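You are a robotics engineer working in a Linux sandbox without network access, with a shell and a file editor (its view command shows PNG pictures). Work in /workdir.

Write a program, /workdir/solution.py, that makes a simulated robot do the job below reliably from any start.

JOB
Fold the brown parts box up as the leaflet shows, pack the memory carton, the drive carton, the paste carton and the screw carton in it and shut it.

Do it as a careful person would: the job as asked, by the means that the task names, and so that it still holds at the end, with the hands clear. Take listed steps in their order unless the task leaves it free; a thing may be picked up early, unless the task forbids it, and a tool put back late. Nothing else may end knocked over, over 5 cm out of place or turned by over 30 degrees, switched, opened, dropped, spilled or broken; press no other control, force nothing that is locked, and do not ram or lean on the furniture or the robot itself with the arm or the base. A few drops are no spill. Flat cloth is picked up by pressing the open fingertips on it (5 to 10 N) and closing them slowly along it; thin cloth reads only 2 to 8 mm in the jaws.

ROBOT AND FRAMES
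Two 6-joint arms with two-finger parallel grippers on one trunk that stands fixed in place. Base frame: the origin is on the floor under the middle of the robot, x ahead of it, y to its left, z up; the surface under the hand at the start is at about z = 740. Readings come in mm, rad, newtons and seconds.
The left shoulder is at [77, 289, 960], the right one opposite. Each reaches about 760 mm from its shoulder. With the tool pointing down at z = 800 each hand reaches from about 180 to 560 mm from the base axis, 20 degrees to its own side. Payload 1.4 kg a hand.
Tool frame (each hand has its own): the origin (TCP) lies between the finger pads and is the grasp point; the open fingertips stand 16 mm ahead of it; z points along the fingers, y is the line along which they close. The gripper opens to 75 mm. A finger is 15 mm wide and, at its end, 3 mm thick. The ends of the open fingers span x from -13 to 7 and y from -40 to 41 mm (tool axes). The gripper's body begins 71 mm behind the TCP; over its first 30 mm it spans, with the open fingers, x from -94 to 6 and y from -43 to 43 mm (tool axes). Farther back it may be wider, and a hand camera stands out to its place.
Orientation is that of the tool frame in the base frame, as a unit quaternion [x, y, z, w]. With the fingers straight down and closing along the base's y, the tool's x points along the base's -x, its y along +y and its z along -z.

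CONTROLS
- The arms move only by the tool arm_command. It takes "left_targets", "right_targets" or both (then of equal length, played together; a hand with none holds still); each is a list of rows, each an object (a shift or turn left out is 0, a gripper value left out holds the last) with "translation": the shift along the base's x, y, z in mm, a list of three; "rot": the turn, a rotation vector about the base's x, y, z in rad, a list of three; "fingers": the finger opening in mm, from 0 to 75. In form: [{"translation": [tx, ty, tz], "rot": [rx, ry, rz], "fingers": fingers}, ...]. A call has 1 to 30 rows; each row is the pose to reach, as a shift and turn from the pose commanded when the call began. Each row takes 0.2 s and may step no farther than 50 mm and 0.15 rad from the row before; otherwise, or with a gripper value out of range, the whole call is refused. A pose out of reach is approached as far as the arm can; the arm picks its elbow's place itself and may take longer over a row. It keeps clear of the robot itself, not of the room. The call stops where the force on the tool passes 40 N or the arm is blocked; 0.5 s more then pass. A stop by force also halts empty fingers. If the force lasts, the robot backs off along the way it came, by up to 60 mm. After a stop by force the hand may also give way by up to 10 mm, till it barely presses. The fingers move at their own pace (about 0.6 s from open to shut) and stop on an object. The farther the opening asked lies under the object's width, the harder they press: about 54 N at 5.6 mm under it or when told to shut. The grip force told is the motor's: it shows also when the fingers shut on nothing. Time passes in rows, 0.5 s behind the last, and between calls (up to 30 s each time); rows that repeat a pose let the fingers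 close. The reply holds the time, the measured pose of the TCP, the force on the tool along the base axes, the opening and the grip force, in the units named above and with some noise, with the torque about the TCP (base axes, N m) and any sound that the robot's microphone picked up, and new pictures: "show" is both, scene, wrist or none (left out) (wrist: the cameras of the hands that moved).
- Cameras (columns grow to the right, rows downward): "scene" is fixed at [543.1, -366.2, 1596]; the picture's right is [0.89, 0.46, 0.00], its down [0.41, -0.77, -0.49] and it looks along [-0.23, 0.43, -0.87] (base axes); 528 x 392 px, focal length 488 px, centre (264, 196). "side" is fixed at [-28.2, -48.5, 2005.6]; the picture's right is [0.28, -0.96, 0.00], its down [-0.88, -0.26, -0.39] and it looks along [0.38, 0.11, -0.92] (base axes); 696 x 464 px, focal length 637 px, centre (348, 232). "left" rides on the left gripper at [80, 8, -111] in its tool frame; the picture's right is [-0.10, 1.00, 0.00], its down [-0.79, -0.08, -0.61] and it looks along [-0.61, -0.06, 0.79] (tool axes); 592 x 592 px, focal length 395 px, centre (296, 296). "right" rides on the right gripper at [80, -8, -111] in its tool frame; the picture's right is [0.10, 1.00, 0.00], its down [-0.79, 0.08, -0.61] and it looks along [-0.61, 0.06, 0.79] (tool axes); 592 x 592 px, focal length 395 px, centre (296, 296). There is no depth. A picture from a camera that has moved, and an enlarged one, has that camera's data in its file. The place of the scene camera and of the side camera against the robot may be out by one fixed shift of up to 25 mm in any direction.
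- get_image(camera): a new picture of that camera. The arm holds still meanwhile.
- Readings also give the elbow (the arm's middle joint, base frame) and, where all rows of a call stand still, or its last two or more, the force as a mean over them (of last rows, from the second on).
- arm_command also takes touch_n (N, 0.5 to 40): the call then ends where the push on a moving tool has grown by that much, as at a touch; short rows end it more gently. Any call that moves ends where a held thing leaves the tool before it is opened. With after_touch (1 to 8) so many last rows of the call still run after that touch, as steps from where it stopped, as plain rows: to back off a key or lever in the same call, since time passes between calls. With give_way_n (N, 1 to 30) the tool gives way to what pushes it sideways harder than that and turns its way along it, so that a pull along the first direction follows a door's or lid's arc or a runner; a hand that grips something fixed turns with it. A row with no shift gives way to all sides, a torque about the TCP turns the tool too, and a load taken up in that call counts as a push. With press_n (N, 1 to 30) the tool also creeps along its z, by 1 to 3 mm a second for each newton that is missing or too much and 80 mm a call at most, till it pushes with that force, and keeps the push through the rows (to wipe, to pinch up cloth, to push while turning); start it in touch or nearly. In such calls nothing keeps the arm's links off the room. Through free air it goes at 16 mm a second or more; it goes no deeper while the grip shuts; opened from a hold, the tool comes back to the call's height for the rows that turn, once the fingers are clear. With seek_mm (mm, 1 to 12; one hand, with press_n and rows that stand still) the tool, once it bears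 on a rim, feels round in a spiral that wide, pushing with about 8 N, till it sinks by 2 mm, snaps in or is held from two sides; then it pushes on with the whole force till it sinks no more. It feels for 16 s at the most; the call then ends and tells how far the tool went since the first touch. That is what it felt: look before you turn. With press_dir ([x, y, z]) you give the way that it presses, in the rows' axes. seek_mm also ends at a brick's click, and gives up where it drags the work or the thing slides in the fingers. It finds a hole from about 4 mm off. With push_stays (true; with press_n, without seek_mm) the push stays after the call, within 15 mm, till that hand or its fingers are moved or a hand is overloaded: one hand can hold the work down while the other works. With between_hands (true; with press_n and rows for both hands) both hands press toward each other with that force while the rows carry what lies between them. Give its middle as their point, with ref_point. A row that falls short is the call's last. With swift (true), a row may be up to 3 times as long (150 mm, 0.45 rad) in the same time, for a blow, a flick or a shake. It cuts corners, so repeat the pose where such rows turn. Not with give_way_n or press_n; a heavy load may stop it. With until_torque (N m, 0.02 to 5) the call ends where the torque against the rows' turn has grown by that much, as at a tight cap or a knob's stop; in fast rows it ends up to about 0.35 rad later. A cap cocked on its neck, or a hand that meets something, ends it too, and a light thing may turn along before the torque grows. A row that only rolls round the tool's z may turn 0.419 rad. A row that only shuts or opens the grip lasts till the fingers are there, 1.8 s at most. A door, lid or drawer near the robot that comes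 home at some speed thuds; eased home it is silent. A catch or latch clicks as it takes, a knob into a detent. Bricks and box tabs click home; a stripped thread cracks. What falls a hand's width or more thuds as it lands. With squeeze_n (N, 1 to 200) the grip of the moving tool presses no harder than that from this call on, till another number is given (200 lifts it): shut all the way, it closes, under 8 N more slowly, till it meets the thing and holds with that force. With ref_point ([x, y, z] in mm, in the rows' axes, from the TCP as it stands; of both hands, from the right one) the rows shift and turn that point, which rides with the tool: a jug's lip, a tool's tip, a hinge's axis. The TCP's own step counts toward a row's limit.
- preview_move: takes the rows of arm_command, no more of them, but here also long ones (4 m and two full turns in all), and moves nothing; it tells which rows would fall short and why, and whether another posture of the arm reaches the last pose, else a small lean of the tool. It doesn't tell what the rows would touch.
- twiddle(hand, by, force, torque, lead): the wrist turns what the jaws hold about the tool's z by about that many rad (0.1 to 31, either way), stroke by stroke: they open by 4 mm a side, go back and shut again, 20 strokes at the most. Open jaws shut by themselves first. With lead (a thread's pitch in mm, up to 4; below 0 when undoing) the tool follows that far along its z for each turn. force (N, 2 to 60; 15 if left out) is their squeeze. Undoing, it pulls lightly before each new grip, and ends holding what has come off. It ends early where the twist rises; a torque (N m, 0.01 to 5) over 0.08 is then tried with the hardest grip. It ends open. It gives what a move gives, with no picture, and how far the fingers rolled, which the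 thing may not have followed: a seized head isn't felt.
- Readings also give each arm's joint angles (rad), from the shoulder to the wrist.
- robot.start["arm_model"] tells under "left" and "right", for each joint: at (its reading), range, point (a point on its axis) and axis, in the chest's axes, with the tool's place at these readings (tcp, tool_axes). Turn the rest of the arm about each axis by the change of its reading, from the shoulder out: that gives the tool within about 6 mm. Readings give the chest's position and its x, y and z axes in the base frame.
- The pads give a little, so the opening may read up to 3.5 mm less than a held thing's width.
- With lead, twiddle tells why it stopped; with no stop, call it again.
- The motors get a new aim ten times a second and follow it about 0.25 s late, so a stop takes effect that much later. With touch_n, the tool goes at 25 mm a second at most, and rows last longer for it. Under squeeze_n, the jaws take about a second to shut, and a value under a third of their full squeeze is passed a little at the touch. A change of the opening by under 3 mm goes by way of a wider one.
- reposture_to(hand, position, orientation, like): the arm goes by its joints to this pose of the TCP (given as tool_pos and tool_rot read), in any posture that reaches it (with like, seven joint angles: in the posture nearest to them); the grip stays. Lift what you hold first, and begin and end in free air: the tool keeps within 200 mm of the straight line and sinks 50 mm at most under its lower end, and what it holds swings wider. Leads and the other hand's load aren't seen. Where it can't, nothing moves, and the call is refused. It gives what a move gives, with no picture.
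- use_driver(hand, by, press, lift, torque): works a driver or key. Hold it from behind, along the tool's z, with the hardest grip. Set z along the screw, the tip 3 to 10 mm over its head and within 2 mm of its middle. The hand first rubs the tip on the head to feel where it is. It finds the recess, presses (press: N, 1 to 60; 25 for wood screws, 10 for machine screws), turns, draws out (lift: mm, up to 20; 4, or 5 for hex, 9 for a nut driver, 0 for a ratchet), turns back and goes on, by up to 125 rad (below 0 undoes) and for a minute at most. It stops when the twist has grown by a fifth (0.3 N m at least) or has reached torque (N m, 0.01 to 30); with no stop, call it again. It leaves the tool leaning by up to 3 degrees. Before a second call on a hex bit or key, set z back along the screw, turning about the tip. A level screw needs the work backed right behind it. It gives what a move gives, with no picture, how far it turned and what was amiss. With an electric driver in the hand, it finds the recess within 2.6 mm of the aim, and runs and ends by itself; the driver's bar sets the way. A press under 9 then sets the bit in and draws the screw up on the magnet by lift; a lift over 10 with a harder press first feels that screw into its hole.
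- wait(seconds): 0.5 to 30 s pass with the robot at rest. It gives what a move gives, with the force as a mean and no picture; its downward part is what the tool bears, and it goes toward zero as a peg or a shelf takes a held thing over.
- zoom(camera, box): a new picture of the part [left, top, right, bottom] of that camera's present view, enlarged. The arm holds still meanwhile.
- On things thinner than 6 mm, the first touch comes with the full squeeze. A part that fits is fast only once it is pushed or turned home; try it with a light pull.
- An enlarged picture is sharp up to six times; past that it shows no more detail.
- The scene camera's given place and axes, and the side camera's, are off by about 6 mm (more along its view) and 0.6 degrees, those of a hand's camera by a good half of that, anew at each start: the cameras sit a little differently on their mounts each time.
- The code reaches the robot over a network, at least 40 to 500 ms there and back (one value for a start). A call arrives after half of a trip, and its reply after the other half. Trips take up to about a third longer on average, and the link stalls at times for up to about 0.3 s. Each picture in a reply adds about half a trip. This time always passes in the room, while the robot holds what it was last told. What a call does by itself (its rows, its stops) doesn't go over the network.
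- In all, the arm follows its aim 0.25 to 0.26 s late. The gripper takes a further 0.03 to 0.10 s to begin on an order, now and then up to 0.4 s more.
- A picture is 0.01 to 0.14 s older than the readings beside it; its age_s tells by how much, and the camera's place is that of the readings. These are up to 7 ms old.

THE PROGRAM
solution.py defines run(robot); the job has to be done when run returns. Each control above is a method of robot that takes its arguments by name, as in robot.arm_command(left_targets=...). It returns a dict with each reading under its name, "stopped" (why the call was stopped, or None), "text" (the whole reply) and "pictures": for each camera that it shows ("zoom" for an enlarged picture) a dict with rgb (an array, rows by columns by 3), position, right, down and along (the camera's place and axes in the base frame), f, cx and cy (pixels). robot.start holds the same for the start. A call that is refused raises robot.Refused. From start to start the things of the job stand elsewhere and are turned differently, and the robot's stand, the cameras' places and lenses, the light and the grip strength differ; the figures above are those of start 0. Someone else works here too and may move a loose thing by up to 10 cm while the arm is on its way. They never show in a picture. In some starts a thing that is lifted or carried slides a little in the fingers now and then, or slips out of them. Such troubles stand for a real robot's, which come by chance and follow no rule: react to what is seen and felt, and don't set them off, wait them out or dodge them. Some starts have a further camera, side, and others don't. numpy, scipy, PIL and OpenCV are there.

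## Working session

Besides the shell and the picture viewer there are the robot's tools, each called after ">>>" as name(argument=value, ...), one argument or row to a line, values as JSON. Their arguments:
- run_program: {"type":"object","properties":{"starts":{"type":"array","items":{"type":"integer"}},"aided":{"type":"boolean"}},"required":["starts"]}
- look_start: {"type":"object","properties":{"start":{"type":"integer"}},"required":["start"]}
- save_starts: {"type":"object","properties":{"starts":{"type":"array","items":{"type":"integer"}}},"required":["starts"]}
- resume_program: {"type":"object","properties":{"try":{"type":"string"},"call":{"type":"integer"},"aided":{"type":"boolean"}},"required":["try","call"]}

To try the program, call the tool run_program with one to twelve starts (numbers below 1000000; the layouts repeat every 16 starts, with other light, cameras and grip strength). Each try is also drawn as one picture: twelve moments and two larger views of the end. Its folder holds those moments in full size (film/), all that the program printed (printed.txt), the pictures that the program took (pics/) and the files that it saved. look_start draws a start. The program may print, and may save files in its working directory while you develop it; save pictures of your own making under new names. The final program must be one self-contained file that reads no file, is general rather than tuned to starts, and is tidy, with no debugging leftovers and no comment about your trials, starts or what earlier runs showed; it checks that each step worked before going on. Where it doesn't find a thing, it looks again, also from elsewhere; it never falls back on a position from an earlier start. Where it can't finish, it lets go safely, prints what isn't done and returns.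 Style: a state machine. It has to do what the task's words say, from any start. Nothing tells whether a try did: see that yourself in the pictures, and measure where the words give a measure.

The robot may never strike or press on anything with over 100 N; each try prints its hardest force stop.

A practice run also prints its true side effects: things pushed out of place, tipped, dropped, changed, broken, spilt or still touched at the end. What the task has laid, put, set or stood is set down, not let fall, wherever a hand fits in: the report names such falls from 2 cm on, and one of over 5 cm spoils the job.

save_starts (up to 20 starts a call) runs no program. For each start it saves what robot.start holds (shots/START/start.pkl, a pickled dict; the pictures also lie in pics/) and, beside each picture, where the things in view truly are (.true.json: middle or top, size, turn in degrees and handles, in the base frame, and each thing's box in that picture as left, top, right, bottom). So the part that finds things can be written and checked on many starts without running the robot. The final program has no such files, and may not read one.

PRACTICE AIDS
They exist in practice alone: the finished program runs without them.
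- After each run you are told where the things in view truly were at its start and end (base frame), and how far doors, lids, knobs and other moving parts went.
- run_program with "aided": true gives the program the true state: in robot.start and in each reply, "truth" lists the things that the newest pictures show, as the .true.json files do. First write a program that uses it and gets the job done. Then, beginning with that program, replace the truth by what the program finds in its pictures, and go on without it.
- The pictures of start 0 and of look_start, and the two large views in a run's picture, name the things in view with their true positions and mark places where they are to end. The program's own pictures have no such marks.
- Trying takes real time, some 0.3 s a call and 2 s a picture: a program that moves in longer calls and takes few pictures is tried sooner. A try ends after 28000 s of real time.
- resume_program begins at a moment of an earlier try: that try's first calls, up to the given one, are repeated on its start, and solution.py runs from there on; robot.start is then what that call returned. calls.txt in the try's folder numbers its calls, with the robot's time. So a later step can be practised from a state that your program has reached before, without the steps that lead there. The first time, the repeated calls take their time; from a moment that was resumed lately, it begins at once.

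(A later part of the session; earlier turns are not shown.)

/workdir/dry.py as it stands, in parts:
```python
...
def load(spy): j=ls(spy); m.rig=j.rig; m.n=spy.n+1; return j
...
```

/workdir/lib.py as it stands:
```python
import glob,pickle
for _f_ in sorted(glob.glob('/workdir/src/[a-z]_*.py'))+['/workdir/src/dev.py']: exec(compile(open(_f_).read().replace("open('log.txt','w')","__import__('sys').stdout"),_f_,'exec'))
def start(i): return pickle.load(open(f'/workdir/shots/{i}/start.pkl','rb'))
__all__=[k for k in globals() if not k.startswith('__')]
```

```bash
cd /workdir && ls runs/052_start3 | head -30; for r in 050 052 054 056 058 061; do echo "== $r"; sed -n '/^def run/,$p' runs/${r}_start3/solution.py 2>/dev/null | cut -c1-260; done; cat exp/keep.py; cat runs/052_start3/log.txt | cut -c1-170 | head -60
```

```text
calls.txt
film
film.png
log.txt
p150.jpg
p153.jpg
p155.jpg
p162.jpg
p172.jpg
p178.jpg
p181.jpg
p185.jpg
p188.jpg
p193.jpg
p199.jpg
p202.jpg
p206.jpg
p209.jpg
p212.jpg
pics
printed.txt
solution.py
state_175.pkl
state_194.pkl
state_213.pkl
== 050
def run(robot):
    j,spy=setup(robot); rig=j.rig; spy.quiet=True
    j.fold('right',(0,-71.5),-90,101,across(-90,-1,-28,6),70,1,3,N=4)
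    j.park('right'); spy.quiet=False; j.peek((0,-60,20),250,'scene'); j.sync(); save_state(j,spy)
    j.roll('right',0,across(-90,-1,-28,0))
    j.park('right'); j.peek((0,-60,20),250,'scene'); j.sync(); save_state(j,spy)
== 052
def run(robot):
    j,spy=setup(robot); rig=j.rig; spy.quiet=True
    j.pry('left',(0,-130.5),-90,42.2,-1,top=30); j.park('left'); j.ang((0,-100,0),300,'scene'); j.sync()
    j.hold('right',(30,-50),attitude(20,45,90),(0,0,-22)); press(j,(-86.7,30),180,across(180,1,30,6)); j.park('left'); j.unhold()
    j.hold('right',(-30,-50),attitude(20,45,90),(0,0,-22)); j.sync(); press(j,(86.7,40),0,across(0,1,-30,6)); j.park('left'); j.sync(); save_state(j,spy)
    j.ear('left',-1,1,attitude(60,25,-75),top=158); j.ear('left',1,1,attitude(75,30,-85),top=158,e=48)
    j.park('left'); j.unhold(); j.park('right'); j.ang((0,0,20),300,'scene'); j.sync(); save_state(j,spy)
    j.hold('left',(0,52),attitude(-90,35,-90),(0,0,-22))
    j.ear('right',-1,-1,attitude(-40,32,90),top=160); j.ear('right',1,-1,attitude(-60,25,60),top=160,e=48)
    j.park('right'); j.ang((0,0,20),300,'scene'); j.sync(); save_state(j,spy)
== 054
def run(robot):
    j,spy=setup(robot); rig=j.rig; spy.quiet=True
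    nudge_side(j,'right',1,-60,attitude(-70,32,68)); nudge_side(j,'right',-1,-50,attitude(-40,32,90))
    j.fold('right',(0,-71.5),-90,101,across(-90,-1,-28,6),70,1,3,N=4)
    j.park('right'); spy.quiet=False; j.peek((0,-60,20),250,'scene'); j.sync(); save_state(j,spy)
    roll(j,'right',0,across(-90,-1,-28,0))
    j.park('right'); j.peek((0,-60,20),250,'scene'); j.sync(); save_state(j,spy)
== 056
def run(robot):
    j,spy=setup(robot); rig=j.rig; h='right'; R=across(-90,-1,-28,0); u=0
    rig.travel(h,j.at((u,-67,62),R),0)
    for f in (8,16,26):
        rig.move({h:[j.push(h,(u,-67,56),R,(0,0,-f))]},step=5,rest=2); j.pic(h)
    j.lift(h); j.pic(h)
    rig.travel(h,j.at((u,-68,24),R),26); rig.move({h:[0]},squeeze_n=12); j.pic(h)
    rig.move({h:[j.push(h,(u,-68,14),R,(0,0,-22))]},step=3,rest=2); j.pic(h)
    rig.move({h:[j.at((u,-68,16),R),26]},squeeze_n=200); j.pic(h); j.park(h); j.ang((0,-60,20),250,'scene'); j.sync(); save_state(j,spy)
== 058
def run(robot):
    j,spy=setup(robot); rig=j.rig; spy.quiet=True
    j.unhold(); j.slide('left',(0,20),attitude(0,10,-30),(435,40,0)); j.ang((0,100,20),450,'scene')
    j.pry('left',(-81.5,202),180,41,-1); j.pry('left',(81.5,202),0,41,-1); j.sync(); j.pry('left',(0,253),90,41,1)
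    j.park('left'); j.ang((0,200,20),300,'scene'); j.sync(); save_state(j,spy)
    j.hold('right',(20,140),attitude(20,48,90),(0,0,-25))
    j.fold('left',(-81.5,212),180,41,across(180,1,25,6),105,4,2)
    j.park('left'); j.unhold(); j.hold('right',(-40,140),attitude(20,48,90),(0,0,-25))
    j.fold('left',(81.5,212),0,41,across(0,1,-25,6),105,4,2)
    j.park('left'); j.unhold(); j.sync(); j.hold('right',(0,150),attitude(20,52,90),(0,0,-28)); save_state(j,spy)
    j.fold('left',(0,253),90,41,across(90,1,0,15),168,8,5,w=25)
    j.park('left'); j.unhold(); j.park('right'); j.ang((0,200,20),300,'scene'); j.sync(); save_state(j,spy)
== 061
def run(robot):
    Arm.WALL=395
    j,spy=setup(robot); rig=j.rig; spy.quiet=True
    j.fold('left',(0,253),90,41,across(90,1,0,4),100,5,2,w=25)
    press(j,(-81.5,212),180,across(180,1,25,6))
    j.park('left'); j.unhold(); j.hold('right',(-40,150),attitude(20,45,90),(0,0,-25))
    press(j,(81.5,215),0,across(0,1,-28,6))
    j.park('left'); j.unhold(); j.park('right'); j.ang((0,200,20),300,'scene'); j.sync(); carry(j,'right',(435,45,0)); save_state(j,spy)
    back_wall(j); lid_up(j); j.park('left'); j.unhold(); j.park('right'); j.ang((0,100,60),300,'scene'); j.sync(); save_state(j,spy)
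def run(robot):
    j,spy=setup(robot); rig=j.rig; spy.quiet=True
    j.hold('right',(-30,-50),attitude(20,45,90),(4,0,-26))
    j.fold('left',(86.7,45),0,48.8,136,across(0,1,-30,5.5),117)
    j.park('left'); j.unhold(); j.park('right'); j.sync(); save_state(j,spy)
    j.hold('left',(-20,35),attitude(-20,45,-90),(0,-2,-22))
    j.ear('right',-1,-1,attitude(-30,15,60))
    j.ear('right',1,-1,attitude(-60,25,60))
    j.park('right'); j.sync(); save_state(j,spy)
    j.fold('right',(-15,-71.5),-90,101,172,across(-90,-1,-35,5.5),70,N=5)
    j.park('right'); spy.quiet=False; j.peek((0,-60,20),250,'scene'); j.sync(); save_state(j,spy)
    j.roll('right',-15,across(-90,-1,-35,0))
    j.park('right'); j.peek((0,-60,20),250,'scene'); j.sync(); save_state(j,spy)
down (0.9,-128.3,1.1) (0.9,-178.0,-1.0) [-4.6  2.7 21.9]
shut (0.4,-129.1,0.9) (0.4,-174.0,-1.2) 45.0
up (-0.7,-124.9,-0.1) (-0.8,-164.8,19.0) 44.2 [-0.6 -1.  25.2]
held 44.2
 #150 T LS=86 RS=81 LF=-11 LB=-11 IW=28 (442,148,742,0,0)
 #153 T LS=86 RS=81 LF=-11 LB=-11 IW=10 (442,149,742,0,0)
 #155 T LS=86 LF=-11 LB=-11 (442,149,742,0,0)
place [439.9 149.2  -0.5]
 #162 T LS=149 RS=80 LF=-37 LB=-28 IW=10 (443,149,741,0,0)
place [440.9 149.2  -0.5]
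 #172 T LS=89 RS=158 LF=-19 RF=-69 LB=-14 RB=-69 IW=10 (434,151,741,4,0)
place [431.9 151.2   4.1]
STATE 175
 #178 T LS=90 RS=93 LF=-19 LB=34 IW=10 (434,151,741,4,0)
 #181 T LS=82 RS=93 LF=-18 RF=-37 LB=158 IW=10 (434,151,741,4,0)
 #185 T LS=82 RS=93 LF=-18 RB=35 IW=10 (434,151,741,4,0)
 #188 T LS=82 RS=85 LF=-18 RF=-37 LB=90 RB=159 IW=10 (434,151,741,4,0)
 #193 T LS=82 LF=-18 LB=90 RB=91 (434,152,742,4,0)
place [431.9 152.2   4.1]
STATE 194
 #199 T LS=92 RS=85 LF=32 LB=90 RB=91 IW=10 (435,152,741,4,0)
 #202 T LS=80 RS=85 LF=159 LB=90 RB=91 IW=10 (435,152,741,4,0)
 #206 T LS=80 RS=88 RF=35 LB=90 RB=91 IW=10 (435,152,741,4,0)
 #209 T LS=80 RS=83 LF=91 RF=157 LB=90 RB=91 (435,152,741,4,0)
 #212 T LS=80 RS=83 LF=91 RF=90 LB=90 RB=91 (435,151,741,4,0)
place [432.9 151.2   4.1]
STATE 213
```

```bash
cd /workdir && python3 - <<'E'
from lib import *
import json
for i in (0,16,3,19,9,25,13,29):
    s=start(i); p=s['pictures']['scene']; T={}
    for f in glob.glob(f'shots/{i}/pics/*.true.json'):
        for t in json.load(open(f))['things']:
            if 'centre' in t and 'moves' not in t: T[t['name']]=t
    print(i,np.array(p['position']),p['f'],'side' in s['pictures'],s['left_tool_pos'],s['right_tool_pos'],T['brown parts box']['centre'],T['memory carton']['centre'])
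print([i for i in range(32) if 'side' not in start(i)['pictures']])
print([(start(i)['right_tool_pos'],start(i)['left_tool_pos']) for i in range(16)])
print(T.keys()); print(T['memory carton'])
E
```

```text
0 [ 543.1 -366.2 1596. ] 487.7 True [321.2, 91.7, 951.1] [341.9, -198.2, 952.9] [424.0, 154.0, 741.0] [430.0, -137.0, 749.0]
16 [ 523.4 -705.9 1498.7] 538.5 True [306.9, 133.5, 975.5] [254.1, -466.1, 1003.6] [424.0, 154.0, 741.0] [430.0, -137.0, 749.0]
3 [ 596.8 -637.8 1323. ] 424.9 True [252.5, 104.2, 1014.6] [330.2, -217.0, 979.5] [459.0, 149.0, 741.0] [562.0, -151.0, 749.0]
19 [ 686.8 -385.8 1569.7] 406.0 True [327.0, 72.6, 953.0] [358.2, -166.6, 952.8] [459.0, 149.0, 741.0] [562.0, -151.0, 749.0]
9 [-164.2 -578.2 1895.5] 538.5 True [321.6, 230.2, 951.7] [280.9, -427.7, 979.0] [435.0, 215.0, 741.0] [308.0, 13.0, 749.0]
25 [ 606.1 -617.7 1519.7] 538.5 True [292.7, 163.5, 1019.5] [280.7, -427.7, 981.0] [435.0, 215.0, 741.0] [308.0, 13.0, 749.0]
13 [-412.6 -840.1 1935.3] 538.5 True [312.1, 118.7, 952.0] [321.4, -95.9, 952.0] [370.0, 192.0, 741.0] [314.0, -177.0, 749.0]
29 [ 658.6 -407.9 1501. ] 409.1 True [290.1, 166.8, 1003.1] [309.4, -125.5, 951.8] [370.0, 192.0, 741.0] [314.0, -177.0, 749.0]
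[]
[([341.9, -198.2, 952.9], [321.2, 91.7, 951.1]), ([362.6, -156.5, 952.3], [308.9, 129.1, 951.6]), ([349.0, -184.6, 952.1], [321.1, 85.3, 952.2]), ([330.2, -217.0, 979.5], [252.5, 104.2, 1014.6]), ([309.5, -125.0, 973.0], [255.3, 96.9, 1008.1]), ([341.3, -509.1, 951.3], [300.4, 145.3, 974.0]), ([272.6, -442.7, 988.6], [290.7, 164.0, 982.5]), ([294.1, -408.6, 950.3], [322.0, 228.2, 975.7]), ([262.7, -71.1, 996.6], [360.2, 161.6, 952.2]), ([280.9, -427.7, 979.0], [321.6, 230.2, 951.7]), ([272.2, -35.5, 997.4], [368.4, 275.9, 951.7]), ([334.4, -516.9, 952.8], [304.8, 139.3, 1014.9]), ([280.3, -433.1, 980.4], [282.3, 177.9, 1006.4]), ([321.4, -95.9, 952.0], [312.1, 118.7, 952.0]), ([352.5, -178.4, 951.7], [314.7, 113.3, 974.8]), ([304.7, -136.3, 976.2], [297.9, 150.8, 995.5])]
dict_keys(['brown parts box', 'memory carton', 'drive carton', 'paste carton', 'screw carton', 'yellow tray', 'cracked fan', 'thumb screw'])
{'name': 'memory carton', 'centre': [314.0, -177.0, 749.0], 'size': [76.0, 38.0, 18.0], 'yaw': 87.0, 'tilt': 0, 'foot_top_z': [740.0, 758.0]}
```

```bash
cd /workdir && sed -n '/^def press/,/^def run/p' runs/052_start3/solution.py | cut -c1-260; for r in 039 040 041 051; do echo "== $r"; ls -d runs/${r}*; sed -n '/^def run/,$p' runs/${r}_start*/solution.py 2>/dev/null | cut -c1-260; grep -E ' T |dz|shut|held' runs/${r}_start*/log.txt | cut -c1-120 | head -24; done; cat srch.py
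```

```text
def press(j,c,out,R,top=148,f=19):
    rig=j.rig; h='left'; o=level(out); w=55; s=np.sign((R@Y)@o); c=vec(*c,1.5)
    spot=(5*np.sign(-(R@X)[2].round(2)),s*w/2,TIP)
    def arc(t,f,r=41):
        rad=o*cosd(t)+Z*sind(t); tan=-o*sind(t)+Z*cosd(t)
        return j.push(h,c+r*rad-1.5*tan,R,tan*f,spot)
    rig.travel(h,arc(66,0),w)
    rig.move({h:[arc(t,3) for t in (90,105,120,130)]+[arc(138,8),arc(top,f)]},step=12)
    rig.robot.wait(seconds=8); j.ang(c,260)
    rig.move({h:[arc(138,6),arc(130,2)]+[arc(t,0) for t in (115,100,85,70)]},step=16)
def run(robot):
== 039
runs/039_start3
def run(robot):
    j,spy=setup(robot); rig=j.rig; spy.quiet=True
    j.hold('right',(30,-50),attitude(20,45,90),(-2,0,-26))
    h='left'; a=rig.arms[h]; o=-X
    def ang(u=-70):
        spy.quiet=False; j.peek((u,0,20),260,'side'); spy.quiet=True
    R=across(180,1,30,5.5); w=55; s=np.sign((R@Y)@o); spot=(5*np.sign(-(R@X)[2].round(2)),s*w/2,TIP); c=vec(-86.7,40,1.5)
    def arc(t,f=0,r=38):
        rad=o*cosd(t)+Z*sind(t); tan=-o*sind(t)+Z*cosd(t); return j.push(h,c+r*rad-1.5*tan,R,tan*f,spot)
    rig.travel(h,arc(40,0,60),w)
    for top,f,wait in ((140,10,0),(140,10,2),(140,10,8),(143,15,0),(143,15,5)):
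        rig.move({h:[arc(60),arc(80,1),arc(100,2),arc(120,3),arc(135,4),arc(top,f)]},step=14); ang()
        if wait: spy.wait(seconds=wait)
        rig.move({h:[arc(135,2),arc(120),arc(100),arc(80),arc(50,0,60)]},step=14); log(top,f,wait); ang()
    j.park('left'); j.unhold(); j.park('right'); j.sync(); save_state(j,spy)
    j.hold('right',(-30,-50),attitude(20,45,90),(4,0,-26))
    o=X; R=across(0,1,-30,5.5); s=np.sign((R@Y)@o); spot=(5*np.sign(-(R@X)[2].round(2)),s*w/2,TIP); c=vec(86.7,45,1.5); p=c+o*48.8-1.5*Z
    for k,(up,wait) in enumerate(((10,5),(16,5),(22,5))):
        j.rig.travel(h,j.at(p+5*o+8*Z,R,spot),w,height=75 if k==0 else 30)
        j.rig.move({h:[j.at(p+5*o,R,spot),j.push(h,p+5*o-3*Z,R,-5*Z,spot)]},step=6)
        dz=np.clip(apply(inverse(j.B)@a.actual,spot)[2],-3,3)*Z
        j.rig.move({h:[j.push(h,p+dz,R,-6*Z-5*o,spot)]},step=10)
        spy.quiet=False
        j.rig.move({h:[j.push(h,p+dz+5*Z,R,-6*o,spot),j.push(h,p+dz+up*Z,R,-7*o,spot)]},step=2.5); ang(100)
        spy.wait(seconds=wait); ang(100)
        j.rig.move({h:[j.at(p+up*Z+10*o,R,spot)]},step=10); ang(100)
 #93 T LS=139 LF=-8 LB=-8 (445,148,741,0,0)
 #95 T LS=72 (445,148,741,0,0)
 #97 T LS=140 LF=-9 LB=-9 (445,148,741,0,0)
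 #100 T LS=80 (445,148,741,0,0)
 #102 T LS=139 LF=-8 LB=-8 (445,148,741,0,0)
 #105 T LS=83 (446,148,741,-1,0)
 #107 T LS=143 LF=-16 LB=-16 (446,148,741,-1,0)
 #109 T LS=84 LF=-5 LB=-5 (446,148,741,-1,0)
 #111 T LS=144 LF=-19 LB=-19 (446,148,741,-1,0)
 #114 T LS=86 LF=-11 LB=-11 (446,148,741,-1,0)
 #125 T LS=86 RS=6 LF=-11 (445,149,741,0,0)
 #127 T LS=86 RS=6 LF=-11 (445,149,741,0,0)
 #129 T LS=86 LF=-11 (445,149,741,0,0)
 #134 T LS=86 RS=13 LF=-11 (443,150,742,1,0)
 #136 T LS=86 RS=13 LF=-11 (443,150,742,2,0)
 #138 T LS=86 LF=-11 (443,150,741,2,0)
 #143 T LS=86 LF=-11 (442,151,741,3,0)
 #145 T LS=86 LF=-11 (442,151,741,3,0)
 #147 T LS=86 LF=-11 (442,151,741,3,0)
== 040
runs/040_start3
def run(robot):
    j,spy=setup(robot); rig=j.rig; spy.quiet=True
    j.pry('left',(86.7,30),0,48.8,across(0,1,0,4.5))
    j.park('left'); j.sync()
    j.hold('right',(-30,-50),attitude(20,45,90),(4,0,-26))
    j.fold('left',(86.7,40),0,48.8,across(0,1,-30,6),141,11,6)
    j.park('left'); j.unhold(); j.park('right'); j.sync(); save_state(j,spy)
== 041
runs/041_start3
def run(robot):
    j,spy=setup(robot); rig=j.rig; spy.quiet=True
    j.pry('left',(86.7,45),0,48.8,across(0,-1,0,4.5))
    j.park('left'); j.sync()
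    j.hold('right',(-30,-50),attitude(20,45,90),(4,0,-26))
    j.fold('left',(86.7,40),0,48.8,across(0,1,-30,6),141,11,6)
    j.park('left'); j.unhold(); j.park('right'); j.sync(); save_state(j,spy)
 #123 T LS=86 RS=23 LB=-11 (449,149,741,-1,0)
 #126 T LS=86 RS=6 LB=-11 (443,149,741,-1,0)
dz 0.8 [120.6  42.2  30. ] 17.7
 #138 T LS=86 RS=139 LF=-11 RF=-9 LB=-11 RB=-9 (442,149,741,0,0)
 #140 T LS=86 RS=81 LF=-11 (442,149,741,0,0)
== 051
runs/051_start3
def run(robot):
    j,spy=setup(robot); rig=j.rig; spy.quiet=True
    j.hold('right',(30,-50),attitude(20,45,90),(0,0,-15))
    h='left'; o=level(180); R=across(180,1,30,6); w=55; s=np.sign((R@Y)@o); c=vec(-86.7,30,1.5)
    spot=(5*np.sign(-(R@X)[2].round(2)),s*w/2,TIP)
    def arc(t,f,r=41):
        rad=o*cosd(t)+Z*sind(t); tan=-o*sind(t)+Z*cosd(t)
        return j.push(h,c+r*rad-1.5*tan,R,tan*f,spot)
    rig.travel(h,arc(70,0),w)
    for top,f in ((148,20),(153,28),(158,35)):
        spy.quiet=False
        rig.move({h:[arc(t,3) for t in (90,105,120,130)]+[arc(138,8),arc(top,f)]},step=12)
        rig.robot.wait(seconds=5); j.ang(c,260)
        rig.move({h:[arc(138,6),arc(130,2)]+[arc(t,0) for t in (115,100,85,70)]},step=16)
        j.ang(c,260)
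 #124 T LS=148 LF=-34 LB=-28 (447,148,741,-1,0)
 #126 T LS=88 LF=-17 LB=-13 (447,148,741,-1,0)
 #129 T LS=149 LF=-39 LB=-28 (447,148,741,-1,0)
 #131 T LS=89 LF=-20 LB=-13 (447,148,741,-1,0)
 #134 T LS=129 LF=-19 LB=-12 (464,147,741,-1,0)
 #136 T LS=89 LF=-19 LB=-12 (467,148,741,-3,0)
from lib import *
import itertools,sys
st=start(4); A={h:Arm(h,st) for h in HANDS}
def across(out,cam,along,inward=0):
    # closing axis along 'out'; cam=+1: camera to the left of out ; along: lean so tips point toward camera side (+)
    o=vec(cosd(out),sind(out),0); l=np.cross(Z,o)*cam
    return turn(np.cross(Z,o),inward)@attitude(heading(-l),along,heading(l))
def foldq(arm,B,c,out,w,R,top=170):
    o=vec(cosd(out),sind(out),0); Q=[];room=9
    spot=(0,np.sign((R@Y)@o)*(w+2)/2,TIP)
    for a in (0,45,90,130,top):
        r=w-10*min(1,a/90); t=-o*sind(a)+Z*cosd(a); F=4*t if a>50 else -5*o
        T=B@tip_at(c+r*(o*cosd(a)+Z*sind(a)),R,spot); P=arm.pushing(T,B[:3,:3]@F,spot)
        room=min(room,arm.room(T),arm.room(P)); Q.append(_solids(arm,arm.joints(P),50))
    return room,Q
def holdq(arm,B,p,R,f=22):
    T=B@tip_at(p,R); P=arm.pushing(T,(0,0,-f)); S=_solids(arm,arm.joints(T),0)
    low=min(v[:,2].min() for k,v in S.items() if k not in('f1','f2'))-740
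    return min(arm.room(T),arm.room(P)),[S,_solids(arm,arm.joints(P),0)],low
def gap(Q1,Q2): return min(_gap(a,b) for a in Q1 for b in Q2)
if __name__=='__main__':
  for yaw in (-10,0,10):
    Bs=[on_table(x,150,yaw) for x in (370,435)]
    for name,c,out in (('LS',vec(-86.7,30,0),180),('RS',vec(86.7,30,0),0)):
        print(yaw,name,[(cam,al,[round(foldq(A['left'],B,c,out,49,across(out,cam,al,3))[0],2) for B in Bs]) for cam in(-1,1) for al in(-30,-15,0,15,30) if min(foldq(A['left'],B,c,out,49,across(out,cam,al,3))[0] for B in Bs)>0].__repr__().replace('np.float64',''))
    for name,c,out in (('IW',vec(0,-127,0),-90),('FW',vec(0,-45,20),-90)):
        print(yaw,name,[(cam,al,[round(foldq(A['right'],B,c,out,49,across(out,cam,al,3),130)[0],2) for B in Bs]) for cam in(-1,1) for al in(-45,-30,-15,0,15,30) if min(foldq(A['right'],B,c,out,49,across(out,cam,al,3),130)[0] for B in Bs)>0].__repr__().replace('np.float64',''))
    print('hold',[(le,to,[round(float(holdq(A['right'],B,(0,-40,3),attitude(to,le,to))[0]),2) for B in Bs]) for le in (20,30,40) for to in (50,80)])
```

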